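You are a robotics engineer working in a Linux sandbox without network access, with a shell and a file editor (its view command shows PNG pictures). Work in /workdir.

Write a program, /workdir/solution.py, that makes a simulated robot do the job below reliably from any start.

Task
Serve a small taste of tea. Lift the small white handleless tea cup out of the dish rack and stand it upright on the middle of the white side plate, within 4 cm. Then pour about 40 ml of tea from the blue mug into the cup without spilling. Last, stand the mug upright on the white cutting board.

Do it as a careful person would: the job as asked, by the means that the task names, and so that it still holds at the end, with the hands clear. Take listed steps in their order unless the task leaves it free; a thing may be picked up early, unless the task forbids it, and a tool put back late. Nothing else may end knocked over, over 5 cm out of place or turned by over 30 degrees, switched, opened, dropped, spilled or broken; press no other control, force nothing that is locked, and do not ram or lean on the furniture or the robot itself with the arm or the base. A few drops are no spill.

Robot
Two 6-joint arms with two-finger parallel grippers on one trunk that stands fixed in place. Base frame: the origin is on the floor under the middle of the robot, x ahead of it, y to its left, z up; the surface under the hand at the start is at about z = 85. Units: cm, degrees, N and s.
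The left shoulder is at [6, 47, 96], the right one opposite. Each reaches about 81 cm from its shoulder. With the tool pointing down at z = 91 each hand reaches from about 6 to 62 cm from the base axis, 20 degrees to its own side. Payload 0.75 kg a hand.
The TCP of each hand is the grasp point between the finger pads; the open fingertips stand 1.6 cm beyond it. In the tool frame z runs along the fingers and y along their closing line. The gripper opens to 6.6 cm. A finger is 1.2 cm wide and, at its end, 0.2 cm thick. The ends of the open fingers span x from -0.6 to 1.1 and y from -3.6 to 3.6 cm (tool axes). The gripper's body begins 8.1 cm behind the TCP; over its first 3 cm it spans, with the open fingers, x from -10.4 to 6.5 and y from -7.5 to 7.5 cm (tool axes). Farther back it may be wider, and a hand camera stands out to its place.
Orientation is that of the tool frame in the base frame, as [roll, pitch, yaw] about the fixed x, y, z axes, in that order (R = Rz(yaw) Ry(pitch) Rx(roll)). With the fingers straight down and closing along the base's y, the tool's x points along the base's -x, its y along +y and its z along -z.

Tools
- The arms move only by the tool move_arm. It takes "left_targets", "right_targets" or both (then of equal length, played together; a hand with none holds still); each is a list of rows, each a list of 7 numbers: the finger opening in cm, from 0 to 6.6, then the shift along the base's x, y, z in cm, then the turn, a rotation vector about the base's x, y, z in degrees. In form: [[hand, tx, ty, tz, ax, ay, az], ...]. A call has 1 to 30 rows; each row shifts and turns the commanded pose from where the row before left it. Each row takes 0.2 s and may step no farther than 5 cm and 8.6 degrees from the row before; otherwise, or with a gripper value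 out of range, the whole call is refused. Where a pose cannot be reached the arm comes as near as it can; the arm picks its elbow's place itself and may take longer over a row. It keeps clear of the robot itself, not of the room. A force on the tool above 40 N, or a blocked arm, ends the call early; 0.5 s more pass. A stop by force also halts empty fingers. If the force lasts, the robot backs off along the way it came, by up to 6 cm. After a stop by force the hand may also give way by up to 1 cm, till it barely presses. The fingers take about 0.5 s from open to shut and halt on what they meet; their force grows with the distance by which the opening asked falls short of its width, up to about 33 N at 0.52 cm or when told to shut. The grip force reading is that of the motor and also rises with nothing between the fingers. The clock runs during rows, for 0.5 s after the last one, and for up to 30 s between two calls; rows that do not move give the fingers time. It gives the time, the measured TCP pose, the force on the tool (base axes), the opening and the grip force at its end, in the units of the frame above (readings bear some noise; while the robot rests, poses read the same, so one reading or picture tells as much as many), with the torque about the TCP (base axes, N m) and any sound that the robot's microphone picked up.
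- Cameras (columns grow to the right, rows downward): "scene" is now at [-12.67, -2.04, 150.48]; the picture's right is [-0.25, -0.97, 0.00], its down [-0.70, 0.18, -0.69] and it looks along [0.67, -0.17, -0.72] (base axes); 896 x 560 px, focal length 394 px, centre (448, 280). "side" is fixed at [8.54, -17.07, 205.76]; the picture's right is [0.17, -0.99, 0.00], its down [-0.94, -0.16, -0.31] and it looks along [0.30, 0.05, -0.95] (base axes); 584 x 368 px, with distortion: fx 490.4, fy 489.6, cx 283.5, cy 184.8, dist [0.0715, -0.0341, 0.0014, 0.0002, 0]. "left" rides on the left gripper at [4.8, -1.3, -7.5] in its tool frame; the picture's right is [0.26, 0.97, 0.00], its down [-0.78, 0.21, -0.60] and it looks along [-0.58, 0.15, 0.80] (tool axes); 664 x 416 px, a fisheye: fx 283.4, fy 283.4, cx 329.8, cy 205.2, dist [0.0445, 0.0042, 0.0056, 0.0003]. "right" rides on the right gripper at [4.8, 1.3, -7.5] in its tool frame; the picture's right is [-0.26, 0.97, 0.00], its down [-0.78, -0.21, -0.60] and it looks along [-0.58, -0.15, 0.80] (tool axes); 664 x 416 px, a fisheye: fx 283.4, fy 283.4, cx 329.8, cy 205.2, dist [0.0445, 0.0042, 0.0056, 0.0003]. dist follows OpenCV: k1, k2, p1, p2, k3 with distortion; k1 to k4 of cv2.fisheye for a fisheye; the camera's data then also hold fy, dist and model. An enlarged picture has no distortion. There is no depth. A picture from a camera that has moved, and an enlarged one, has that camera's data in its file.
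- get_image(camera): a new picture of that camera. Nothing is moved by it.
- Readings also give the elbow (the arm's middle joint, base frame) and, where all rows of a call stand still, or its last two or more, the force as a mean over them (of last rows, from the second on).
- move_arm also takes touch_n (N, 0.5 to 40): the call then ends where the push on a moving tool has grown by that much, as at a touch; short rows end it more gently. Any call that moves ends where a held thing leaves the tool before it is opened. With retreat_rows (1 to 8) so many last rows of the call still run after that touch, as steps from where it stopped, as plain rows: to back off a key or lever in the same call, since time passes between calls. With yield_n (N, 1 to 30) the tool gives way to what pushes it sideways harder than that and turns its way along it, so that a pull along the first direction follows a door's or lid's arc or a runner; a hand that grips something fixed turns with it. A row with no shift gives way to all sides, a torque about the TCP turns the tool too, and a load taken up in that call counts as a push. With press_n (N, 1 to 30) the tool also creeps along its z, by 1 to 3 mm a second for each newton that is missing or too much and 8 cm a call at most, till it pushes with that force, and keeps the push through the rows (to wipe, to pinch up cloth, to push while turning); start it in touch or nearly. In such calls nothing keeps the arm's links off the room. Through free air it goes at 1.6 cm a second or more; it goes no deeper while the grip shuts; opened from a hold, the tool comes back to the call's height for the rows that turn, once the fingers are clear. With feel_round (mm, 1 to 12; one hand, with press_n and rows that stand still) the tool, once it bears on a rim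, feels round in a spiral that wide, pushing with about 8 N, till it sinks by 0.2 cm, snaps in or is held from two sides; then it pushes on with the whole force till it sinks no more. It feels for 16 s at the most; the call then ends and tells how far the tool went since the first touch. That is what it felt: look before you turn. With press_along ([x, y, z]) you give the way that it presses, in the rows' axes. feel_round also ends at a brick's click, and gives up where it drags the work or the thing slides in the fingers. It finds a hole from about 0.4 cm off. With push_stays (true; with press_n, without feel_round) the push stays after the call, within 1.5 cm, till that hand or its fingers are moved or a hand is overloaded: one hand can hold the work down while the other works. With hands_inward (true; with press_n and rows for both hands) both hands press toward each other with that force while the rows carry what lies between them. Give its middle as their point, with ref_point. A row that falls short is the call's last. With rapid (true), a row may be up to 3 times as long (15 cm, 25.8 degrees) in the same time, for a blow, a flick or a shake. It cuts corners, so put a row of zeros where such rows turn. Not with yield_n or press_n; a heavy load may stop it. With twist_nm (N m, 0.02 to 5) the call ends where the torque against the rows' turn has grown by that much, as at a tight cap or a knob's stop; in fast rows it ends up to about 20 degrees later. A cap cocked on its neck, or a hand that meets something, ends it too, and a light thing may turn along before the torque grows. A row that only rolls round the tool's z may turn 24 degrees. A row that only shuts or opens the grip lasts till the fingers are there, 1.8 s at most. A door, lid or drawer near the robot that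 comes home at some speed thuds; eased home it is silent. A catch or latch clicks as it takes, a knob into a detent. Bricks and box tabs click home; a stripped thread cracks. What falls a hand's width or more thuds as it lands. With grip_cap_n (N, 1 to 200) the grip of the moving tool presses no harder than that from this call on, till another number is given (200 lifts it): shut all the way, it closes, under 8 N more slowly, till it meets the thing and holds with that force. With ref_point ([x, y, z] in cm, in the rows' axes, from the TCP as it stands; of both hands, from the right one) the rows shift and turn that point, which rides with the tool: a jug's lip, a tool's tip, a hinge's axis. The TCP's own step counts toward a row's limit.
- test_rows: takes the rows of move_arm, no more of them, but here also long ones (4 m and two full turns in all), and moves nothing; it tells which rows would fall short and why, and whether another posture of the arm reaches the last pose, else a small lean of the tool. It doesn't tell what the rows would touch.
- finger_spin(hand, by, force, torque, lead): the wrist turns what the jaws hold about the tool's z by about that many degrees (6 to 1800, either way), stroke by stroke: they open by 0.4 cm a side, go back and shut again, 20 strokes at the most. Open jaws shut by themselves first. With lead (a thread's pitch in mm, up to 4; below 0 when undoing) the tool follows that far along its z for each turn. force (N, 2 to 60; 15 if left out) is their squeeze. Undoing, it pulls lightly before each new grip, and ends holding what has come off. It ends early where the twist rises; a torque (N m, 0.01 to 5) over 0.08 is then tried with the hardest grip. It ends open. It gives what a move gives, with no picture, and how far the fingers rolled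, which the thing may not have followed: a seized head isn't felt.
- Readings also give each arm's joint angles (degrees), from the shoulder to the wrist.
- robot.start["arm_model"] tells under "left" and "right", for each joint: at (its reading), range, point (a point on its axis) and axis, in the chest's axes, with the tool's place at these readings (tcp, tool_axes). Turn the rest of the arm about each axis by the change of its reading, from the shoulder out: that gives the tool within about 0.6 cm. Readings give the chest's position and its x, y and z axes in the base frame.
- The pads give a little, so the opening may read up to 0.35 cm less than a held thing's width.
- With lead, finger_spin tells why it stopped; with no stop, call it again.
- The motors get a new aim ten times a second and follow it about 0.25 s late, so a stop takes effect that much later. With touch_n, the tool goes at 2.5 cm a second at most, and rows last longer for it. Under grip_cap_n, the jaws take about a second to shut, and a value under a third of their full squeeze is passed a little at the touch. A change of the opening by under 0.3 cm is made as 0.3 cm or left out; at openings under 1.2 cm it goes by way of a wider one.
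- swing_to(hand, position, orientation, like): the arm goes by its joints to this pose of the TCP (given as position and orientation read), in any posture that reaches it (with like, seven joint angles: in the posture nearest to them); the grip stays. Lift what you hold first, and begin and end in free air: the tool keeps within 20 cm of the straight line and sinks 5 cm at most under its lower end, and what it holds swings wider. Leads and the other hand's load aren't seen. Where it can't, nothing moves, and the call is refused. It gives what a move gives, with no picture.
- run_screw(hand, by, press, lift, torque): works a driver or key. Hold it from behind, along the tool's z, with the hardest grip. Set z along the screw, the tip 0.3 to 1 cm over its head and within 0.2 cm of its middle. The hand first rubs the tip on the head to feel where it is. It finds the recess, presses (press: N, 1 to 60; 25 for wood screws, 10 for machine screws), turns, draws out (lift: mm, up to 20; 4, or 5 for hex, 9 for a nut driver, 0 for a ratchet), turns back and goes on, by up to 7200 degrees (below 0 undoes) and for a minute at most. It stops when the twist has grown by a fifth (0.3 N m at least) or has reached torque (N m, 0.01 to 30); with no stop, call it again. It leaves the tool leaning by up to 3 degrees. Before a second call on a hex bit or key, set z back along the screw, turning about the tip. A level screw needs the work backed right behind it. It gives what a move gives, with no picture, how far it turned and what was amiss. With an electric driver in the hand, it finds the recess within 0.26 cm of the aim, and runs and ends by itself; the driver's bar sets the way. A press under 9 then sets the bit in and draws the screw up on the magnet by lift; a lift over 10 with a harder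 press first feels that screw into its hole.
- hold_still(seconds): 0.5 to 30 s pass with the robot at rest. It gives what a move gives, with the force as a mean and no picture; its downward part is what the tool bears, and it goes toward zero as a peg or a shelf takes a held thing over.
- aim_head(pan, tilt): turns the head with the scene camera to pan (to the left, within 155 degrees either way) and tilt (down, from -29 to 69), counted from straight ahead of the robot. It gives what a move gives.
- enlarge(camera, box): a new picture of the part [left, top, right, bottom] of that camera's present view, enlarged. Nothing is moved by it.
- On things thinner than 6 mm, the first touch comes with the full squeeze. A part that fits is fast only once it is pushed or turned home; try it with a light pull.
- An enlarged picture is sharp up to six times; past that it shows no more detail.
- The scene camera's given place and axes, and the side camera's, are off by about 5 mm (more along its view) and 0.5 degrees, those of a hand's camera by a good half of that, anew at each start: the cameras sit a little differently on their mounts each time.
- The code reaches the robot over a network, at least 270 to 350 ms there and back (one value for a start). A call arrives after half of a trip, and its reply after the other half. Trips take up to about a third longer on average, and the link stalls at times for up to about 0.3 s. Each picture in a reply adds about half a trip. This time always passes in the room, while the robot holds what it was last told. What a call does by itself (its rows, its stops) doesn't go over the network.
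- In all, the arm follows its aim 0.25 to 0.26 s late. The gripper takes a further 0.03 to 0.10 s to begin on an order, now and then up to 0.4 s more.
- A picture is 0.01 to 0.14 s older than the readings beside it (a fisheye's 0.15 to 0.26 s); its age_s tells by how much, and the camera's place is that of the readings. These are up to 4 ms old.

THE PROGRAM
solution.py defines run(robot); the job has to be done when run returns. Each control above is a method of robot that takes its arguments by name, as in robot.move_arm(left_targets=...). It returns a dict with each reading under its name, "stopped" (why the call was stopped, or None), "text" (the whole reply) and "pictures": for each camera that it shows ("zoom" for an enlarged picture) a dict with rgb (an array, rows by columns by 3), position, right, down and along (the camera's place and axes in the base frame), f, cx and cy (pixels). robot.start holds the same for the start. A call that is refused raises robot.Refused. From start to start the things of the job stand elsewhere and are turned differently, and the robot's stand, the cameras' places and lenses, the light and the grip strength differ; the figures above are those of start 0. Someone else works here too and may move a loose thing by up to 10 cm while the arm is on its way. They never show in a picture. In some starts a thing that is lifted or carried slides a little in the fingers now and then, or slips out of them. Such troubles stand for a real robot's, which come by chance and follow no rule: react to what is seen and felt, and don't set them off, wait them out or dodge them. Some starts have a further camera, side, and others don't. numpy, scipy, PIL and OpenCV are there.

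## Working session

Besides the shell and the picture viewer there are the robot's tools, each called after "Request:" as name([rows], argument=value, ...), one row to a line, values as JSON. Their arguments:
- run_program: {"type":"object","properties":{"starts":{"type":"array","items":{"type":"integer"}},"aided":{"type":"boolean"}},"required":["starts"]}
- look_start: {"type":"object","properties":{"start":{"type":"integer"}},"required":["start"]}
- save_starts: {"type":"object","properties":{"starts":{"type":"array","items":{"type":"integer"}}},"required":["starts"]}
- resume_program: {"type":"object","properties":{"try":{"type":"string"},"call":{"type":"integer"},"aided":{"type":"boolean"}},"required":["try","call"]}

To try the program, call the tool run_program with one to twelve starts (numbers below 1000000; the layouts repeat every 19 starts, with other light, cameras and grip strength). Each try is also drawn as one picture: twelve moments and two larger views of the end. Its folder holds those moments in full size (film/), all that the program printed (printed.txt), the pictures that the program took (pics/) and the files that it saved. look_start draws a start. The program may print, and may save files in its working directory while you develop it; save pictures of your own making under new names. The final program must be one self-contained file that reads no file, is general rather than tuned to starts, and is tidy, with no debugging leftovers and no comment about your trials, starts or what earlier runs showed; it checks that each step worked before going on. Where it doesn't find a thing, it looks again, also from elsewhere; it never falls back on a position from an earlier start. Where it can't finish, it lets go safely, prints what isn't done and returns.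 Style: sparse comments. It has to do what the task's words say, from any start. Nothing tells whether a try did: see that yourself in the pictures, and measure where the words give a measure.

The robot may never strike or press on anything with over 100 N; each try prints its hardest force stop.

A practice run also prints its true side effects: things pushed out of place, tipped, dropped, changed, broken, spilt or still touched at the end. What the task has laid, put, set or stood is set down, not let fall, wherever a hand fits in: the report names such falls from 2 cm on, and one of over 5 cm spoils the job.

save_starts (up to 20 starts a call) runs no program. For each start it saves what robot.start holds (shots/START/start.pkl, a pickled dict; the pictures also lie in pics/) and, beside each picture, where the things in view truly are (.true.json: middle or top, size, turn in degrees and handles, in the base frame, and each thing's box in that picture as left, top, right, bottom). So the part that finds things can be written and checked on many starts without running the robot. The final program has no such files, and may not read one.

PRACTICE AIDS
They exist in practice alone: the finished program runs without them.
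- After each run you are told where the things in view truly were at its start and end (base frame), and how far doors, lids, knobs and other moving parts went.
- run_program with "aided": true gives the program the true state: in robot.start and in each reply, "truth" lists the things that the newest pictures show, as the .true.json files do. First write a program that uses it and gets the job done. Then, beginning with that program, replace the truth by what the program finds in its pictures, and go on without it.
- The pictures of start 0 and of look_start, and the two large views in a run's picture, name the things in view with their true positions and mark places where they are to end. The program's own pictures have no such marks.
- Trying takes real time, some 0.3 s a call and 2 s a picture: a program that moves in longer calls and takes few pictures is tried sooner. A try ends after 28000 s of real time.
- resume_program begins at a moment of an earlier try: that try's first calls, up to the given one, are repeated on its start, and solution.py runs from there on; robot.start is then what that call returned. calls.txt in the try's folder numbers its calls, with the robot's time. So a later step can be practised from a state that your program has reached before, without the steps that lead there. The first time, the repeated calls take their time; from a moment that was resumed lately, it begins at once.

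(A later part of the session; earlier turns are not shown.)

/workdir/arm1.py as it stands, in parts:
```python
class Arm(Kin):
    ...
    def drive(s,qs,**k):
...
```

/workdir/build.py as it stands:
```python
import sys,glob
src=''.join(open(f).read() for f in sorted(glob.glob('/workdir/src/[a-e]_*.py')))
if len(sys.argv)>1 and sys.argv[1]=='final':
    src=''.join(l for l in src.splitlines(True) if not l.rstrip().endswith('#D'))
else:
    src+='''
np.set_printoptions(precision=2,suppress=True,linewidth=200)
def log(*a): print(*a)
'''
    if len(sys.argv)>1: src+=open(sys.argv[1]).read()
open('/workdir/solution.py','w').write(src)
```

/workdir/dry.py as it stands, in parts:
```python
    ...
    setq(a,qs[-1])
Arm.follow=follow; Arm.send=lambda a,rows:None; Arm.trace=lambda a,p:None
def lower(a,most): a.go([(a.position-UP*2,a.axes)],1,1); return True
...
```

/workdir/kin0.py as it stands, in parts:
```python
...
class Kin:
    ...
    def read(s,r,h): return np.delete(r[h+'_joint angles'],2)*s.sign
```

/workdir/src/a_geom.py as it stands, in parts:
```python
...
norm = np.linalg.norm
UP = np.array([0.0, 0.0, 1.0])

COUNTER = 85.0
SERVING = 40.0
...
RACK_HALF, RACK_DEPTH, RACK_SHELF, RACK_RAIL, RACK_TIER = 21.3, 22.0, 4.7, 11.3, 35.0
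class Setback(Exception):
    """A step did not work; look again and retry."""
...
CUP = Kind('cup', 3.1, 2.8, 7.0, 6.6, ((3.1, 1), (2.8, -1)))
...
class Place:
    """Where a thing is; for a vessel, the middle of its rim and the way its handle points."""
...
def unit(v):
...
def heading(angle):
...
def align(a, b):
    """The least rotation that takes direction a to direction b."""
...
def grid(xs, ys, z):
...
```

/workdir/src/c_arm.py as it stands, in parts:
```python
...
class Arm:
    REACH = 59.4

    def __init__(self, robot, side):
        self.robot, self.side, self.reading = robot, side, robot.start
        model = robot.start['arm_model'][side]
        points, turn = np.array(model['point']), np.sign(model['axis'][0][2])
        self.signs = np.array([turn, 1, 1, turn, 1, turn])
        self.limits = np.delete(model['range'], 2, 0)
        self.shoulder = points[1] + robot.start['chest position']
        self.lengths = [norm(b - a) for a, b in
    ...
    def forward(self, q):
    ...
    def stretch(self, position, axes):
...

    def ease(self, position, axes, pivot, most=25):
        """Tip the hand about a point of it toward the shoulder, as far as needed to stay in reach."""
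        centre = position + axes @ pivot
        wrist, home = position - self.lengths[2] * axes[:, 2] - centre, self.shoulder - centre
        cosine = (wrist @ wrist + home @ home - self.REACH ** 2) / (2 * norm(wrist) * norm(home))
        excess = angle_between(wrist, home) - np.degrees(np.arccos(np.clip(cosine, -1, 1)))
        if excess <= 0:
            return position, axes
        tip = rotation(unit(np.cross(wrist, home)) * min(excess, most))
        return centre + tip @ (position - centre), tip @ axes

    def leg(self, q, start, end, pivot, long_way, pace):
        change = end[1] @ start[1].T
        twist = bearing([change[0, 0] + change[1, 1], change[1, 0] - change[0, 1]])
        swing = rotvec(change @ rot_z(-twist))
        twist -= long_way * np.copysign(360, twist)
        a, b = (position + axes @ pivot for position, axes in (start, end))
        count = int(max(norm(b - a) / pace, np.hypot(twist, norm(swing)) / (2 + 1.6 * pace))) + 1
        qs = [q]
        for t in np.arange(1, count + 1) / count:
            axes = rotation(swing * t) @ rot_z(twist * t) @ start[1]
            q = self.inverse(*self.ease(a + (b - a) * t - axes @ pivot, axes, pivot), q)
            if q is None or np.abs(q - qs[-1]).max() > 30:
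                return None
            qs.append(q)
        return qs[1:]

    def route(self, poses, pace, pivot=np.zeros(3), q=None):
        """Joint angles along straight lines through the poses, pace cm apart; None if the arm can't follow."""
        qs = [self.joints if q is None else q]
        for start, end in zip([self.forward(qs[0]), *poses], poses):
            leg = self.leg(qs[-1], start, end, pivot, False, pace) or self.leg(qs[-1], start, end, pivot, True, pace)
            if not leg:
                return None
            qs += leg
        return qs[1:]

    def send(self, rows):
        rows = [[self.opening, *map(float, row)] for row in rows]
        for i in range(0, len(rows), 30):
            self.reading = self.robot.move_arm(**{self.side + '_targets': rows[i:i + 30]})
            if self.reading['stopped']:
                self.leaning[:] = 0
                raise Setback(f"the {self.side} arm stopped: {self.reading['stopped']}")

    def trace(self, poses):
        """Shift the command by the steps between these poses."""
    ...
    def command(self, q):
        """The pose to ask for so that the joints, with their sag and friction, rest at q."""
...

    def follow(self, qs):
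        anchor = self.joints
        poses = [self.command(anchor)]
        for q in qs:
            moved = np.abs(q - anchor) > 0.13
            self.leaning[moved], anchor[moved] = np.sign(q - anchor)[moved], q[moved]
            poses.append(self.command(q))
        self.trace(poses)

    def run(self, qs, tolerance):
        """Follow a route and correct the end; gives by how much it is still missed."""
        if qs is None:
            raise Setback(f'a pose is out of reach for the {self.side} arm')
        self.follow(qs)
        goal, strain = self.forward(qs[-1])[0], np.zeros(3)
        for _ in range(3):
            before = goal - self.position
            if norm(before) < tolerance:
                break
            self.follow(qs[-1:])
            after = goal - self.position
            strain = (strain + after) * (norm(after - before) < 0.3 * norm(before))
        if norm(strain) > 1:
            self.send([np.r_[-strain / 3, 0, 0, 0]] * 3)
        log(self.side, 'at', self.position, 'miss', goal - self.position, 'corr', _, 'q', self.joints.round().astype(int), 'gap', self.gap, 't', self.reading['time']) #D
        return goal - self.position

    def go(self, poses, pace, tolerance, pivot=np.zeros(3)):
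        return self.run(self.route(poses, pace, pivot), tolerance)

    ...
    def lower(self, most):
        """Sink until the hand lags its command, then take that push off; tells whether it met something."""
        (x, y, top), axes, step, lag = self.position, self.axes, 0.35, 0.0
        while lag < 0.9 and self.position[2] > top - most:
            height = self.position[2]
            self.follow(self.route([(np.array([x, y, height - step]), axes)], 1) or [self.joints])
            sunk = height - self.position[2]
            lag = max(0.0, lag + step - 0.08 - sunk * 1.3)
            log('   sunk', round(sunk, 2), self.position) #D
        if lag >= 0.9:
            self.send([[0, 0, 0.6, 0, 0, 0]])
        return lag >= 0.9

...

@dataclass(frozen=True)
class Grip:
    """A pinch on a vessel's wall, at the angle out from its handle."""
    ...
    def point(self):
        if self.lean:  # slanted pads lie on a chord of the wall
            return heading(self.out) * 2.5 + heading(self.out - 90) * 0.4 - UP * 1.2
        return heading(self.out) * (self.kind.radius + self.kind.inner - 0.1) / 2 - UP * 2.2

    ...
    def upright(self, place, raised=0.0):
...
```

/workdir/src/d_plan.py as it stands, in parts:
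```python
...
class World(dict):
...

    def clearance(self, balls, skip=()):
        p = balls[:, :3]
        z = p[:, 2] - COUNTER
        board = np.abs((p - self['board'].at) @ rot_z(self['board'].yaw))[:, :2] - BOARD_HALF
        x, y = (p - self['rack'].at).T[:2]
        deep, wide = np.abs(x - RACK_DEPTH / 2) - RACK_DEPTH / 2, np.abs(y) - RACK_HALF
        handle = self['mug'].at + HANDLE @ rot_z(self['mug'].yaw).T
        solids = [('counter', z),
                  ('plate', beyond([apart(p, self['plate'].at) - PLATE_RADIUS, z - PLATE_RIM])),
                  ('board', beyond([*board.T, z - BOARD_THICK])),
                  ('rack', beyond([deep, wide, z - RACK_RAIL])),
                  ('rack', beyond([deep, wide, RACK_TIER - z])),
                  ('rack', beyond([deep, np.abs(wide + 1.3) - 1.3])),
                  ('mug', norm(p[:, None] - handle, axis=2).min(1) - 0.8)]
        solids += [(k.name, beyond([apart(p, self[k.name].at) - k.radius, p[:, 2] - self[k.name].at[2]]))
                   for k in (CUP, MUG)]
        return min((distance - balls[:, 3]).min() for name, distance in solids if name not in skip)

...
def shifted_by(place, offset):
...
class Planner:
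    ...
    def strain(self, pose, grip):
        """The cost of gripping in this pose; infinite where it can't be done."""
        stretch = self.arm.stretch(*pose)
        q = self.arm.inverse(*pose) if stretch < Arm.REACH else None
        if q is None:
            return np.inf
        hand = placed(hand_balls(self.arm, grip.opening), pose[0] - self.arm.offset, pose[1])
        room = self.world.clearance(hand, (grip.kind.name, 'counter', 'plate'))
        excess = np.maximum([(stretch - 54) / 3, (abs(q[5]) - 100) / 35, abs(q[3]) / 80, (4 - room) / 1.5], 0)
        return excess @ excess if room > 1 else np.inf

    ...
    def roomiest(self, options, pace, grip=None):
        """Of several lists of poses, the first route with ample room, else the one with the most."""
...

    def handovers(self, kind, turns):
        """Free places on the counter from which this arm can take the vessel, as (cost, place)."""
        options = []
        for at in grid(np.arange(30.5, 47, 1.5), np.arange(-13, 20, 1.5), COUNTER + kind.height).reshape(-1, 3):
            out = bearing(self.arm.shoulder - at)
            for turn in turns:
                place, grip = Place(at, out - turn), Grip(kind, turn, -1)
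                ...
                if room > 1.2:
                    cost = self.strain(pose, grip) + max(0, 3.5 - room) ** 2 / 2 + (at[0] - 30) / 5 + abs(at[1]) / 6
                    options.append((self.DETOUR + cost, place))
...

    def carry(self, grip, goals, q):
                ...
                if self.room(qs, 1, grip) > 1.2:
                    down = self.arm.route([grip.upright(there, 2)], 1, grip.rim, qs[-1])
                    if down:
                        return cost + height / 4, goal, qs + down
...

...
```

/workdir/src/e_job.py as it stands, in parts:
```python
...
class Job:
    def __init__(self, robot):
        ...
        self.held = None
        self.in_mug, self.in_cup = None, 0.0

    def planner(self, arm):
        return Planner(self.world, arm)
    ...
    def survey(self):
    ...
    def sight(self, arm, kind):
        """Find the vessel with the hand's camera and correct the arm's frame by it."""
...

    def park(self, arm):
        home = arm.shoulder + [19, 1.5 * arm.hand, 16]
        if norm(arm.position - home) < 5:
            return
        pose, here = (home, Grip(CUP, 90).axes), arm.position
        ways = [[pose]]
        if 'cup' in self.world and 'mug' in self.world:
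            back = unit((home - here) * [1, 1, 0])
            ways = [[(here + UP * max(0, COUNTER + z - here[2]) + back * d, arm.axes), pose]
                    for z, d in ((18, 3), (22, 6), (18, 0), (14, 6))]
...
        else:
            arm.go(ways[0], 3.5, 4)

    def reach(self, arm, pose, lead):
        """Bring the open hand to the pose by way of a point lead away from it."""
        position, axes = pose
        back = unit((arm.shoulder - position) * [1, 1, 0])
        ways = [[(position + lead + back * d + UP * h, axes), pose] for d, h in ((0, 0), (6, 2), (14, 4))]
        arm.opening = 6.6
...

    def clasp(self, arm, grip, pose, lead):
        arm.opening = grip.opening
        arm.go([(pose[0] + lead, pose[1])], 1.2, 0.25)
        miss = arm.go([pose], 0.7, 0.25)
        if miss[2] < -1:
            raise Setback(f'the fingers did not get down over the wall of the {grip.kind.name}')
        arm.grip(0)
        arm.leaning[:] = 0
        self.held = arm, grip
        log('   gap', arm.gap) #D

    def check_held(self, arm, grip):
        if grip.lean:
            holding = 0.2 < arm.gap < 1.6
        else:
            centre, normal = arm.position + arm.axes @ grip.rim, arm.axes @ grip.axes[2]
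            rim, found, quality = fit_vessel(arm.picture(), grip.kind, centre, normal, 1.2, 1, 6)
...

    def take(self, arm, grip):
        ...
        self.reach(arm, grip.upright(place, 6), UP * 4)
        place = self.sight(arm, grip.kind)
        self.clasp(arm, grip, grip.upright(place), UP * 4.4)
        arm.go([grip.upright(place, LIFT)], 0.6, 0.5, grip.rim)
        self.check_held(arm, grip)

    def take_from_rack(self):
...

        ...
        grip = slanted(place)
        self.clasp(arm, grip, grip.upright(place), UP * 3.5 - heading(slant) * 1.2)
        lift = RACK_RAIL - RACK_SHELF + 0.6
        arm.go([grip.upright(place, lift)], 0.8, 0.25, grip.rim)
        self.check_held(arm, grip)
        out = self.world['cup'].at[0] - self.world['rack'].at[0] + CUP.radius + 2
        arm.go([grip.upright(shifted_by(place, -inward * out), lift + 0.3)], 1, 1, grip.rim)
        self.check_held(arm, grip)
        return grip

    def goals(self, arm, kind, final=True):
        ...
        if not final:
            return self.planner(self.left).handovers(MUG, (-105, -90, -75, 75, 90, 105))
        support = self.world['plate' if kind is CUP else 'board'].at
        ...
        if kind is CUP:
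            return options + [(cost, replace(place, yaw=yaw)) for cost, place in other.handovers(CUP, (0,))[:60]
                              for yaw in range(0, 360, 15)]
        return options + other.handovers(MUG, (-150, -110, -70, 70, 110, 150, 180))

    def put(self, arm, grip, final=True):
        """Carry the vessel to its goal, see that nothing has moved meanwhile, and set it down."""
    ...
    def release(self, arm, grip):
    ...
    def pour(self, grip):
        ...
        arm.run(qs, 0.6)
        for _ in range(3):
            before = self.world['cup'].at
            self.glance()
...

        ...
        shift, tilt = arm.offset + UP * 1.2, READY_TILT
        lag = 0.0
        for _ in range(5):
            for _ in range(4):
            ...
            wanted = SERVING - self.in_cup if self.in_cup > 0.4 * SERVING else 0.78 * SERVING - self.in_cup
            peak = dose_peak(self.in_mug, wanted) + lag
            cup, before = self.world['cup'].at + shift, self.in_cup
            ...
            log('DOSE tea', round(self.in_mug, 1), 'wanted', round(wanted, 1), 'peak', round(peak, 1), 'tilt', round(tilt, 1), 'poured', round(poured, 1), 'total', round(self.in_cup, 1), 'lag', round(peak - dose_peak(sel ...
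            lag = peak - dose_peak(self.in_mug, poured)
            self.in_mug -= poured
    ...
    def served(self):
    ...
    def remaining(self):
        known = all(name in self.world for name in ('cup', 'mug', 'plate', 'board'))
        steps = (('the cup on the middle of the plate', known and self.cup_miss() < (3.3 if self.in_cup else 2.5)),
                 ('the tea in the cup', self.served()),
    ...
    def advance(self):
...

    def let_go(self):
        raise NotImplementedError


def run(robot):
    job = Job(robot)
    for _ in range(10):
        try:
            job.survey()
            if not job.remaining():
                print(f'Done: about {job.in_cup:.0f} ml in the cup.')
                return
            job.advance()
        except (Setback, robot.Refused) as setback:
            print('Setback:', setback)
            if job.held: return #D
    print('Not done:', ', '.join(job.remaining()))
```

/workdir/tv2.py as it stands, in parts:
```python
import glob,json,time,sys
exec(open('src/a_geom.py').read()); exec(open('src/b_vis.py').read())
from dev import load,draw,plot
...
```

```bash
cd /workdir; python3 - <<'E'
def sub(f,*pairs):
    s=open(f).read()
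    for a,b in zip(pairs[::2],pairs[1::2]):
        assert s.count(a)==1,(f,a,s.count(a)); s=s.replace(a,b)
    open(f,'w').write(s)
open('ed.py','w').write('''def sub(f,*pairs):
    s=open(f).read()
    for a,b in zip(pairs[::2],pairs[1::2]):
        assert s.count(a)==1,(f,a,s.count(a)); s=s.replace(a,b)
    open(f,'w').write(s)
def between(f,a,b,new):
    s=open(f).read(); i=s.index(a); j=s.index(b,i) if b else len(s); open(f,'w').write(s[:i]+new+s[j:])
''')
from ed import *
sub('src/a_geom.py','''@dataclass(frozen=True)
class Kind:''','''class Overload(Setback):
    """A move was stopped by force."""


@dataclass(frozen=True)
class Kind:''')
f='src/c_arm.py'
sub(f,"    REACH = 59.4\n","    # Shoulder to wrist; near full stretch the joints' friction reads as a large force.\n    REACH, COMFORT = 59.3, 56.8\n",
"def ease(self, position, axes, pivot, most=25):","def ease(self, position, axes, pivot, limit):",
"self.REACH ** 2","limit ** 2","min(excess, most)","min(excess, 25)",
"def leg(self, q, start, end, pivot, long_way, pace):","def leg(self, q, start, end, pivot, pace, limit, long_way):",
"        qs = [q]\n","        qs, spare = [q], max(0, self.stretch(*self.forward(q)) - limit)\n",
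"axes @ pivot, axes, pivot), q)","axes @ pivot, axes, pivot, limit + spare * (1 - t)), q)",
"pivot=np.zeros(3), q=None):","pivot=np.zeros(3), q=None, limit=COMFORT):",
"""            leg = self.leg(qs[-1], start, end, pivot, False, pace) or self.leg(qs[-1], start, end, pivot, True, pace)
""","""            leg = (self.leg(qs[-1], start, end, pivot, pace, limit, False)
                   or self.leg(qs[-1], start, end, pivot, pace, limit, True))
""",
"""            if self.reading['stopped']:
                self.leaning[:] = 0
                raise Setback(f"the {self.side} arm stopped: {self.reading['stopped']}")
""","""            if why := self.reading['stopped']:
                self.leaning[:] = 0
                log('STOP', why, self.position, round(self.stretch(self.position, self.axes), 1)) #D
                raise (Overload if 'force' in why else Setback)(f'the {self.side} arm {why}')
""")
between(f,"    def follow(self, qs):","    def run(",'''    def drive(self, qs, slowness):
        last, anchor = self.joints, self.joints
        poses = [self.command(last)]
        for goal in qs:
            elbow_step = np.interp(self.stretch(*self.forward(goal)), (50, 58), (8, 2))
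            for q in np.linspace(last, goal, slowness * (int(abs(goal[2] - last[2]) / elbow_step) + 1) + 1)[1:]:
                moved = np.abs(q - anchor) > 0.13
                self.leaning[moved], anchor[moved] = np.sign(q - anchor)[moved], q[moved]
                poses.append(self.command(q))
            last = goal
        self.trace(poses)

    def follow(self, qs):
        for slowness in (1, 2, 3, 3):
            try:
                return self.drive(qs, slowness)
            except Overload:
                if self.stretch(self.position, self.axes) < 55:
                    raise
                qs = qs[np.abs(qs - self.joints).max(1).argmin():]
        raise Setback(f'the {self.side} arm is blocked')

''')
sub(f,"def run(self, qs, tolerance):","def run(self, qs, tolerance, corrections=3):","for _ in range(3):\n            before","for _ in range(corrections):\n            before",
"""    def go(self, poses, pace, tolerance, pivot=np.zeros(3)):
        return self.run(self.route(poses, pace, pivot), tolerance)""","""    def go(self, poses, pace, tolerance, pivot=np.zeros(3), limit=COMFORT):
        return self.run(self.route(poses, pace, pivot, limit=limit), tolerance)""",
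"axes)], 1) or [self.joints])","axes)], 1, limit=60) or [self.joints])",
"self.send([[0, 0, 0.6, 0, 0, 0]])","self.send([[0, 0, 0.4, 0, 0, 0]] * 2)",
"heading(self.out - 90) * 0.4 - UP * 1.2","heading(self.out - 90) * 0.4 - UP * 1.0")
f='src/d_plan.py'
sub(f,"(stretch - 54) / 3","(stretch - 54) / 2","1, grip.rim, qs[-1])\n                    if down","1, grip.rim, qs[-1], Arm.REACH)\n                    if down",
"def handovers(self, kind, turns):","def handovers(self, kind, turns, giver):",
"""        for at in grid(np.arange(30.5, 47, 1.5), np.arange(-13, 20, 1.5), COUNTER + kind.height).reshape(-1, 3):""",
"""        xs = COUNTER_FRONT + kind.radius + 1 - giver.offset[0] + np.r_[0, 1, 2:18:2]
        for at in grid(xs, np.arange(-13, 20.0), COUNTER + kind.height).reshape(-1, 3):""",
"(at[0] - 30) / 5","abs(at[0] - xs[1]) / 5")
sub('src/a_geom.py',"COUNTER = 85.0","COUNTER, COUNTER_FRONT = 85.0, 24.5")
f='src/e_job.py'
sub(f,"(-105, -90, -75, 75, 90, 105))","(-105, -90, -75, 75, 90, 105), arm)","other.handovers(CUP, (0,))","other.handovers(CUP, (0,), arm)","150, 180))","150, 180), arm)")
between(f,"    def park(self, arm):","    def reach(",'''    def park(self, arm):
        home = arm.shoulder + [19, 1.5 * arm.hand, 16]
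        if norm(arm.position - home) < 5:
            return
        pose = home, Grip(CUP, 90).axes
        if not self.world.complete():
            arm.go([pose], 3.5, 4)
            return
        if arm.position[0] > self.world['rack'].at[0]:
            clear = np.r_[arm.position[:2], COUNTER + RACK_RAIL + 6]
            arm.go([(clear, arm.axes), (clear - [10, 0, 0], arm.axes)], 1, 2, limit=Arm.REACH)
        here, back = arm.position, unit((home - arm.position) * [1, 1, 0])
        ways = [[(here + UP * max(0, COUNTER + z - here[2]) + back * d, arm.axes), pose]
                for z, d in ((18, 3), (22, 6), (18, 0), (14, 6))]
        arm.run(self.planner(arm).roomiest(ways, 3.5), 4)

''')
between(f,"    def reach(","    def check_held(",'''    def reach(self, arm, pose, lead):
        """Bring the open hand to the pose by way of a point lead away from it."""
        position, axes = pose
        back = unit((arm.shoulder - position) * [1, 1, 0])
        ways = [[(position + lead + back * d + UP * h, axes), pose] for d, h in ((0, 0), (6, 2), (14, 4))]
        arm.opening = 6.6
        arm.run(self.planner(arm).roomiest(ways, 3), 0.8)

    def clasp(self, arm, grip, place, lead):
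        """Close on the vessel's wall; gives the vessel's place as the hand then has it."""
        position, axes = grip.upright(place)
        arm.opening = grip.opening
        arm.go([(position + lead, axes)], 1.2, 0.25, limit=Arm.REACH - 0.8)
        miss = arm.run(arm.route([(position, axes)], 0.7, limit=Arm.REACH), 0.3, corrections=1)
        if miss[2] < -1.5:
            arm.go([(position + lead, axes)], 1, 1, limit=Arm.REACH)
            raise Setback(f'the fingers did not get down over the wall of the {grip.kind.name}')
        arm.grip(0)
        arm.leaning[:] = 0
        self.held = arm, grip
        log('   gap', arm.gap, arm.position - position) #D
        return shifted_by(place, arm.position - position)

''')
sub(f,"""        place = self.sight(arm, grip.kind)
        self.clasp(arm, grip, grip.upright(place), UP * 4.4)
""","""        place = self.clasp(arm, grip, self.sight(arm, grip.kind), UP * 4.4)
""","""        self.clasp(arm, grip, grip.upright(place), UP * 3.5 - heading(slant) * 1.2)
        lift = RACK_RAIL - RACK_SHELF + 0.6
        arm.go([grip.upright(place, lift)], 0.8, 0.25, grip.rim)
""","""        place = self.clasp(arm, grip, place, UP * 3.5 - heading(slant) * 1.2)
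        lift = RACK_RAIL - RACK_SHELF + 0.8
        arm.go([grip.upright(place, lift)], 0.8, 0.2, grip.rim, Arm.REACH)
        truth(self, 'lifted') #D
""","lift + 0.3)], 1, 1, grip.rim)\n","lift + 0.3)], 1, 1, grip.rim, Arm.REACH)\n        truth(self, 'drawn') #D\n",
"        known = all(name in self.world for name in ('cup', 'mug', 'plate', 'board'))\n","        known = self.world.complete()\n",
"        lag = 0.0\n","","wanted) + lag","wanted) + self.lag","            lag = peak","            self.lag = peak",
"        self.in_mug, self.in_cup = None, 0.0\n","        self.in_mug, self.in_cup = None, 0.0\n        self.lag = 0.0  # degrees of tilt that a dose needs beyond the model's\n")
between(f,"    def let_go(self):",None,'''    def let_go(self):
        """Stand whatever is held in a safe place."""
        if not self.held:
            return
        arm, grip = self.held
        try:
            self.check_held(arm, grip)
            self.put(arm, grip, final=grip.kind is CUP or self.served())
        except Setback:
            if self.held:
                rim, turn = arm.position + arm.axes @ grip.rim, arm.axes @ grip.axes.T
                arm.go([grip.pose(rim, align(turn[:, 2], UP) @ turn)], 1, 1, grip.rim, Arm.REACH)
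                arm.lower(rim[2] - grip.kind.height - COUNTER + 3)
                self.release(arm, grip)


def run(robot):
    job = Job(robot)
    for _ in range(14):
        try:
            job.let_go()
            job.survey()
            if not job.remaining():
                print(f'Done: about {job.in_cup:.0f} ml in the cup.')
                return
            job.advance()
        except (Setback, robot.Refused) as setback:
            print('Setback:', setback)
    print('Not done:', ', '.join(job.remaining()))
''')
sub('src/d_plan.py',"    def clearance(","    def complete(self):\n        return all(name in self for name in ('plate', 'board', 'rack', 'cup', 'mug'))\n\n    def clearance(")
sub('build.py',"def log(*a): print(*a)\n","""def log(*a): print(*a)
Kind.__repr__=lambda s:s.name
Grip.__repr__=lambda s:f'{s.kind.name}({s.out},{s.flip},{s.lean})'
Place.__repr__=lambda s:f'{s.at}@{s.yaw:.0f}'
def truth(job,tag):
    if job.robot.start.get('truth'):
        T=job.robot.get_image(camera='scene')['truth']
        log('   TRUE',tag,[(t['name'][-4:],t['centre'],t['yaw'],t['tilt'],t['foot_top_z'][0]) for t in T if t['name'] in('small tea cup','dish rack','mug')])
""")
E
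python3 build.py; sed -i 's/^Arm.follow=follow;/S.truth=lambda *a:None\nArm.follow=follow;/' dry.py; (python3 dry.py > /tmp/d0 &  python3 dry.py -j1 > /tmp/d1; wait); cut -c1-140 /tmp/d0; grep -c . /tmp/d1; grep "SETB\|\['" /tmp/d1
```

```text
0 r:cup(132,1,L42)->35,9@20 r:mug(-148,-1)->29,-6@-156 l:mug(-90,-1)->29,-6@170 r:mug(148,-1)->38,-40@120 rows 450 room (2.1, 'put', 'advanc
1 r:cup(132,1,L42)->38,15@30 r:mug(60,-1)->30,0@-168 l:mug(-60,-1)->30,0@173 r:mug(60,1)->37,-31@150 rows 445 room (1.3, 'put', 'advance', 0
2 r:cup(132,1,L42)->38,12@20 r:mug(148,-1)->29,-3@-170 l:mug(-75,-1)->29,-3@172 r:mug(60,1)->40,-46@120 rows 468 room (2.1, 'put', 'advance'
3 r:cup(132,1,L42)->36,11@20 r:mug(104,1)->29,-4@10 l:mug(105,-1)->29,-4@-9 r:mug(148,1)->42,-44@-60 rows 449 room (1.7, 'put', 'advance', 0
4 r:cup(132,1,L42)->29,9@-15 l:cup(30,1)->36,24@10 l:mug(120,-1)->30,0@63 r:mug(126,1)->40,-37@30 rows 444 room (1.5, 'put', 'transfer', 1) 
5 r:cup(132,1,L42)->29,5@0 l:cup(30,1)->35,21@20 l:mug(120,-1)->30,0@63 r:mug(-126,-1)->38,-40@0 rows 436 room (1.5, 'put', 'transfer', 1) 8
6 r:cup(132,1,L42)->36,15@30 r:mug(-60,1)->30,-1@-138 l:mug(-60,-1)->30,-1@172 r:mug(60,1)->41,-42@120 rows 448 room (1.5, 'put', 'advance',
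7 r:cup(132,1,L42)->37,17@30 r:mug(148,1)->30,0@27 l:mug(90,-1)->30,2@134 r:mug(104,1)->41,-34@90 rows 431 room (2.1, 'put', 'advance', 0) 8
8 r:cup(132,1,L42)->30,0@15 l:cup(60,1)->35,23@40 l:mug(-120,-1)->30,0@-47 r:mug(-126,1)->47,-40@-90 rows 440 room (1.5, 'put', 'transfer', 
9 r:cup(132,1,L42)->38,15@30 r:mug(-60,1)->30,-1@-138 l:mug(-60,-1)->30,0@173 r:mug(82,-1)->40,-41@120 rows 431 room (1.3, 'put', 'advance',
10 r:cup(132,1,L42)->37,14@30 r:mug(148,1)->30,-2@11 l:mug(105,-1)->30,-3@31 r:mug(-60,-1)->42,-41@-30 rows 443 room (2.1, 'put', 'advance',
11 r:cup(132,1,L42)->29,12@15 l:cup(60,1)->37,25@40 l:mug(-60,-1)->29,3@-45 r:mug(-60,-1)->35,-34@-90 rows 430 room (1.5, 'put', 'transfer',
12 r:cup(132,1,L42)->40,11@20 r:mug(-60,-1)->29,-3@10 l:mug(105,-1)->29,-2@-7 r:mug(-60,-1)->36,-39@-60 rows 442 room (2.3, 'put', 'advance'
13 r:cup(132,1,L42)->30,4@15 l:cup(90,1)->39,19@40 r:mug(104,-1)->30,0@-168 l:mug(-60,-1)->29,3@-45 r:mug(-60,-1)->38,-34@-90 rows 471 room 
14 r:cup(132,1,L42)->37,17@30 r:mug(104,-1)->30,0@-168 l:mug(-60,-1)->29,3@-45 r:mug(-60,-1)->41,-47@-120 rows 417 room (2.1, 'put', 'advanc
15 r:cup(132,1,L47)->30,0@15 l:cup(90,1)->37,22@40 r:mug(60,1)->30,0@-168 l:mug(-60,-1)->29,3@-45 r:mug(-82,1)->40,-36@-90 rows 514 room (1.
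16 r:cup(132,1,L42)->36,11@20 r:mug(-60,1)->29,-4@-170 l:mug(-75,-1)->29,-4@171 r:mug(-170,-1)->37,-34@120 rows 437 room (2.2, 'put', 'advan
17 r:cup(132,1,L42)->30,0@15 l:cup(180,-1)->39,25@40 r:mug(148,1)->30,0@42 l:mug(105,-1)->30,1@93 r:mug(104,1)->40,-36@60 rows 490 room (1.5
18 r:cup(132,1,L42)->38,14@30 r:mug(148,1)->30,-1@12 l:mug(105,-1)->30,-3@31 r:mug(-82,-1)->44,-39@-30 rows 437 room (2.1, 'put', 'transfer'
19
```

```bash
cd /workdir; python3 - <<'E'
from ed import *
sub('build.py',"def log(*a): print(*a)\n","""def log(*a):
    with open('log.txt','a') as f: print(*a,file=f)
""")
sub('src/e_job.py',"            print('Setback:', setback)\n","            print('Setback:', setback)\n            log('SETBACK', setback) #D\n")
E
python3 build.py
```

```text
(no output)
```

Request:
run_program(starts=[0,2,8,9,12,15], aided=true)

```text
start 0: the program ran to its end; ended at 282 s after 160 calls; force stops 0; side effects: none; picture: runs/022_start0/film.png
truly, at the start (base frame, cm): small tea cup middle [58.0, -7.8, 93.2], turned -90.0 degrees; side plate top [35.0, 9.1, 85.6], turned 176.0 degrees; mug middle [32.2, -12.5, 89.7], turned 132.0 degrees; board top [38.1, -39.7, 86.1], turned -94.0 degrees; beaded rice bowl middle [62.1, -16.3, 123.6], turned -60.0 degrees; plastic board middle [38.1, -39.7, 85.5], turned -94.0 degrees; dish rack middle [63.0, -4.3, 106.0], turned -90.0 degrees; beaded rice bowl middle [60.3, -17.8, 92.8], turned -90.0 degrees
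truly, at the end (base frame, cm): small tea cup middle [34.9, 8.8, 89.1], turned -65.0 degrees; side plate top [35.0, 9.1, 85.6], turned 176.0 degrees; mug middle [36.6, -37.1, 90.8], turned 122.0 degrees; board top [38.1, -39.7, 86.1], turned -94.0 degrees; plastic board middle [38.1, -39.7, 85.5], turned -94.0 degrees
truly, parts that move: rice cooker heat dial turns from 210 (shut) to 0 (open) degrees: 210 at the start, 210 to 210 on the way, 210 at the end
Done: about 41 ml in the cup.

start 2: the program ran to its end; ended at 271 s after 159 calls; force stops 0; side effects: none; picture: runs/022_start2/film.png
truly, at the start (base frame, cm): small tea cup middle [58.0, -7.8, 93.2], turned -90.0 degrees; side plate top [37.8, 11.8, 85.6], turned 86.0 degrees; mug middle [40.0, -22.4, 89.7], turned 88.0 degrees; board top [40.5, -45.6, 86.1], turned 4.0 degrees; beaded rice bowl middle [62.1, -16.3, 123.6], turned -60.0 degrees; dish rack middle [63.0, -4.2, 106.0], turned -90.0 degrees; beaded rice bowl middle [60.3, -17.8, 92.8], turned -90.0 degrees; cream soup bowl middle [60.2, 1.5, 97.8], turned -90.0 degrees; plastic board middle [40.5, -45.6, 85.5], turned 4.0 degrees; cream soup bowl middle [60.2, 1.4, 96.4], turned -90.0 degrees; cream soup bowl middle [60.2, 1.5, 95.1], turned -90.0 degrees; cream soup bowl middle [60.3, 1.5, 93.7], turned -90.0 degrees
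truly, at the end (base frame, cm): small tea cup middle [37.5, 11.2, 89.1], turned -54.0 degrees; side plate top [37.8, 11.8, 85.6], turned 86.0 degrees; mug middle [40.6, -44.2, 90.8], turned 89.0 degrees; board top [40.5, -45.6, 86.1], turned 4.0 degrees; plastic board middle [40.5, -45.6, 85.5], turned 4.0 degrees
truly, parts that move: rice cooker heat dial turns from 210 (shut) to 0 (open) degrees: 210 at the start, 210 to 210 on the way, 210 at the end
Done: about 41 ml in the cup.

start 8: the program ran to its end; ended at 287 s after 155 calls; force stops 1, the hardest at 40 N; side effects: none; picture: runs/022_start8/film.png
truly, at the start (base frame, cm): small tea cup middle [58.0, -2.8, 93.2], turned -90.0 degrees; side plate top [34.7, 23.2, 85.6], turned 101.0 degrees; mug middle [38.7, -3.8, 89.7], turned -122.0 degrees; board top [47.4, -39.8, 86.1], turned 88.0 degrees; side plate middle [34.7, 23.2, 86.0], turned 101.0 degrees; beaded rice bowl middle [62.1, -11.3, 123.6], turned -60.0 degrees; dish rack middle [63.0, 0.8, 106.0], turned -90.0 degrees; cream soup bowl middle [60.2, 6.5, 97.8], turned -90.0 degrees; cream soup bowl middle [60.2, 6.4, 96.4], turned -90.0 degrees; cream soup bowl middle [60.2, 6.5, 95.1], turned -90.0 degrees; cream soup bowl middle [60.3, 6.5, 93.7], turned -90.0 degrees; cream soup bowl middle [60.3, 6.5, 92.4], turned -90.0 degrees; beaded rice bowl middle [60.3, -12.8, 92.8], turned -90.0 degrees
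truly, at the end (base frame, cm): small tea cup middle [34.4, 24.3, 89.1], turned -50.0 degrees; side plate top [34.7, 23.2, 85.6], turned 101.0 degrees; mug middle [47.4, -42.8, 90.8], turned -137.0 degrees; board top [47.4, -39.8, 86.1], turned 87.0 degrees; plastic board middle [47.4, -39.8, 85.5], turned 87.0 degrees; side plate middle [34.7, 23.2, 86.0], turned 101.0 degrees; scrubbing brush middle [63.0, -52.7, 89.2], turned -90.0 degrees
truly, parts that move: rice cooker heat dial turns from 210 (shut) to 0 (open) degrees: 210 at the start, 210 to 210 on the way, 210 at the end; left store cupboard door turns from 0 (shut) to 108 (open) degrees: 0 at the start, 0 to 0 on the way, 0 at the end
Done: about 46 ml in the cup.

start 9: the program ran to its end; ended at 284 s after 160 calls; force stops 0; side effects: none; picture: runs/022_start9/film.png
truly, at the start (base frame, cm): small tea cup middle [58.0, -2.8, 93.2], turned -90.0 degrees; side plate top [38.8, 16.0, 85.6], turned 11.0 degrees; mug middle [40.8, -16.1, 89.7], turned -166.0 degrees; board top [39.5, -40.9, 86.1], turned 33.0 degrees; beaded rice bowl middle [62.1, -11.3, 123.6], turned -60.0 degrees; plastic board middle [39.5, -40.9, 85.5], turned 33.0 degrees; beaded rice bowl middle [60.3, -12.8, 92.8], turned -90.0 degrees; dish rack middle [63.0, 0.8, 106.0], turned -90.0 degrees
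truly, at the end (base frame, cm): small tea cup middle [38.1, 15.2, 89.1], turned -39.0 degrees; side plate top [38.8, 16.0, 85.6], turned 11.0 degrees; mug middle [39.6, -38.6, 90.8], turned 115.0 degrees; board top [39.5, -40.9, 86.1], turned 33.0 degrees; plastic board middle [39.5, -40.9, 85.5], turned 33.0 degrees; side plate middle [38.8, 16.0, 86.0], turned 11.0 degrees
truly, parts that move: rice cooker heat dial turns from 210 (shut) to 0 (open) degrees: 210 at the start, 210 to 210 on the way, 210 at the end
Done: about 41 ml in the cup.

start 12: the program ran to its end; ended at 738 s after 431 calls; force stops 0; side effects: none; picture: runs/022_start12/film.png
truly, at the start (base frame, cm): small tea cup middle [58.0, -2.8, 93.2], turned -90.0 degrees; side plate top [40.4, 10.7, 85.6], turned -89.0 degrees; mug middle [36.5, -7.6, 89.7], turned 73.0 degrees; board top [36.0, -38.7, 86.1], turned 101.0 degrees; beaded rice bowl middle [62.1, -11.3, 123.6], turned -60.0 degrees; plastic board middle [36.0, -38.7, 85.5], turned 101.0 degrees; dish rack middle [63.0, 0.7, 106.0], turned -90.0 degrees; beaded rice bowl middle [60.3, -12.8, 92.8], turned -90.0 degrees; cream soup bowl middle [60.2, 6.5, 97.8], turned -90.0 degrees; side plate middle [40.4, 10.7, 86.0], turned -89.0 degrees; cream soup bowl middle [60.2, 6.4, 96.4], turned -90.0 degrees
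truly, at the end (base frame, cm): small tea cup middle [40.4, 10.2, 89.1], turned -53.0 degrees; side plate top [40.4, 10.7, 85.6], turned -89.0 degrees; mug middle [30.6, -3.6, 89.7], turned 5.0 degrees; board top [36.0, -38.7, 86.1], turned 101.0 degrees; side plate middle [40.4, 10.7, 86.0], turned -89.0 degrees; cream soup bowl middle [60.2, 6.4, 96.4], turned -90.0 degrees; cream soup bowl middle [60.2, 6.5, 97.8], turned -90.0 degrees; cream soup bowl middle [60.2, 6.5, 95.1], turned -90.0 degrees; cream soup bowl middle [60.3, 6.5, 93.7], turned -90.0 degrees; cream soup bowl middle [60.2, 6.5, 92.4], turned -90.0 degrees; beaded rice bowl middle [60.3, -12.8, 92.8], turned -90.0 degrees; dish rack middle [63.0, 0.7, 106.0], turned -90.0 degrees; plastic board middle [36.0, -38.7, 85.5], turned 101.0 degrees; patterned side plate middle [69.1, -2.0, 94.6], turned -99.0 degrees
truly, parts that move: rice cooker heat dial turns from 210 (shut) to 0 (open) degrees: 210 at the start, 210 to 210 on the way, 210 at the end
Not done: the tea in the cup, the mug on the board

start 15: the program ran to its end; ended at 547 s after 277 calls; force stops 66, the hardest at 40 N; side effects: none; picture: runs/022_start15/film.png
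truly, at the start (base frame, cm): small tea cup middle [58.0, 2.2, 93.2], turned -90.0 degrees; side plate top [36.7, 22.1, 85.6], turned 9.0 degrees; mug middle [39.5, -6.3, 89.7], turned 179.0 degrees; board top [39.8, -36.2, 86.1], turned 37.0 degrees; side plate middle [36.7, 22.1, 86.0], turned 9.0 degrees; dish rack middle [63.0, 5.8, 106.0], turned -90.0 degrees; beaded rice bowl middle [62.1, -6.3, 123.6], turned -60.0 degrees; cream soup bowl middle [60.2, 11.5, 97.8], turned -90.0 degrees; cream soup bowl middle [60.2, 11.4, 96.4], turned -90.0 degrees; cream soup bowl middle [60.2, 11.5, 95.1], turned -90.0 degrees; cream soup bowl middle [60.3, 11.5, 93.7], turned -90.0 degrees; plastic board middle [39.8, -36.2, 85.5], turned 37.0 degrees; cream soup bowl middle [60.3, 11.5, 92.4], turned -90.0 degrees; beaded rice bowl middle [60.3, -7.8, 92.8], turned -90.0 degrees
truly, at the end (base frame, cm): small tea cup middle [55.1, 3.1, 93.6], turned -30.0 degrees; side plate top [36.7, 22.1, 85.6], turned 9.0 degrees; mug middle [39.5, -6.3, 89.7], turned 179.0 degrees; board top [39.8, -36.2, 86.1], turned 37.0 degrees; dish rack middle [61.2, 4.6, 106.0], turned -88.0 degrees; cream soup bowl middle [57.5, 13.4, 97.8], turned -83.0 degrees; cream soup bowl middle [57.5, 13.3, 96.4], turned -83.0 degrees; cream soup bowl middle [57.6, 13.3, 95.1], turned -83.0 degrees; cream soup bowl middle [57.5, 13.3, 93.7], turned -87.0 degrees; cream soup bowl middle [57.5, 13.2, 92.4], turned -88.0 degrees; patterned side plate middle [63.8, 1.8, 92.5], turned -101.0 degrees; beaded rice bowl middle [57.9, -9.8, 92.8], turned -76.0 degrees; beaded rice bowl middle [60.9, -7.0, 123.6], turned -57.0 degrees; side plate middle [36.7, 22.1, 86.0], turned 9.0 degrees
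truly, parts that move: rice cooker heat dial turns from 210 (shut) to 0 (open) degrees: 210 at the start, 210 to 210 on the way, 210 at the end
Setback: the right arm is blocked
Setback: the right arm is blocked
Setback: the right arm is blocked
Setback: the right arm is blocked
Setback: the right arm is blocked
Setback: the fingers did not get down over the wall of the cup
Setback: the right arm is blocked
Setback: the right arm is blocked
Setback: the right arm is blocked
Setback: the right arm is blocked
Setback: the right arm is blocked
Setback: the right arm is blocked
Setback: the fingers did not get down over the wall of the cup
Setback: the right arm is blocked
Not done: the cup on the middle of the plate, the tea in the cup, the mug on the board
```

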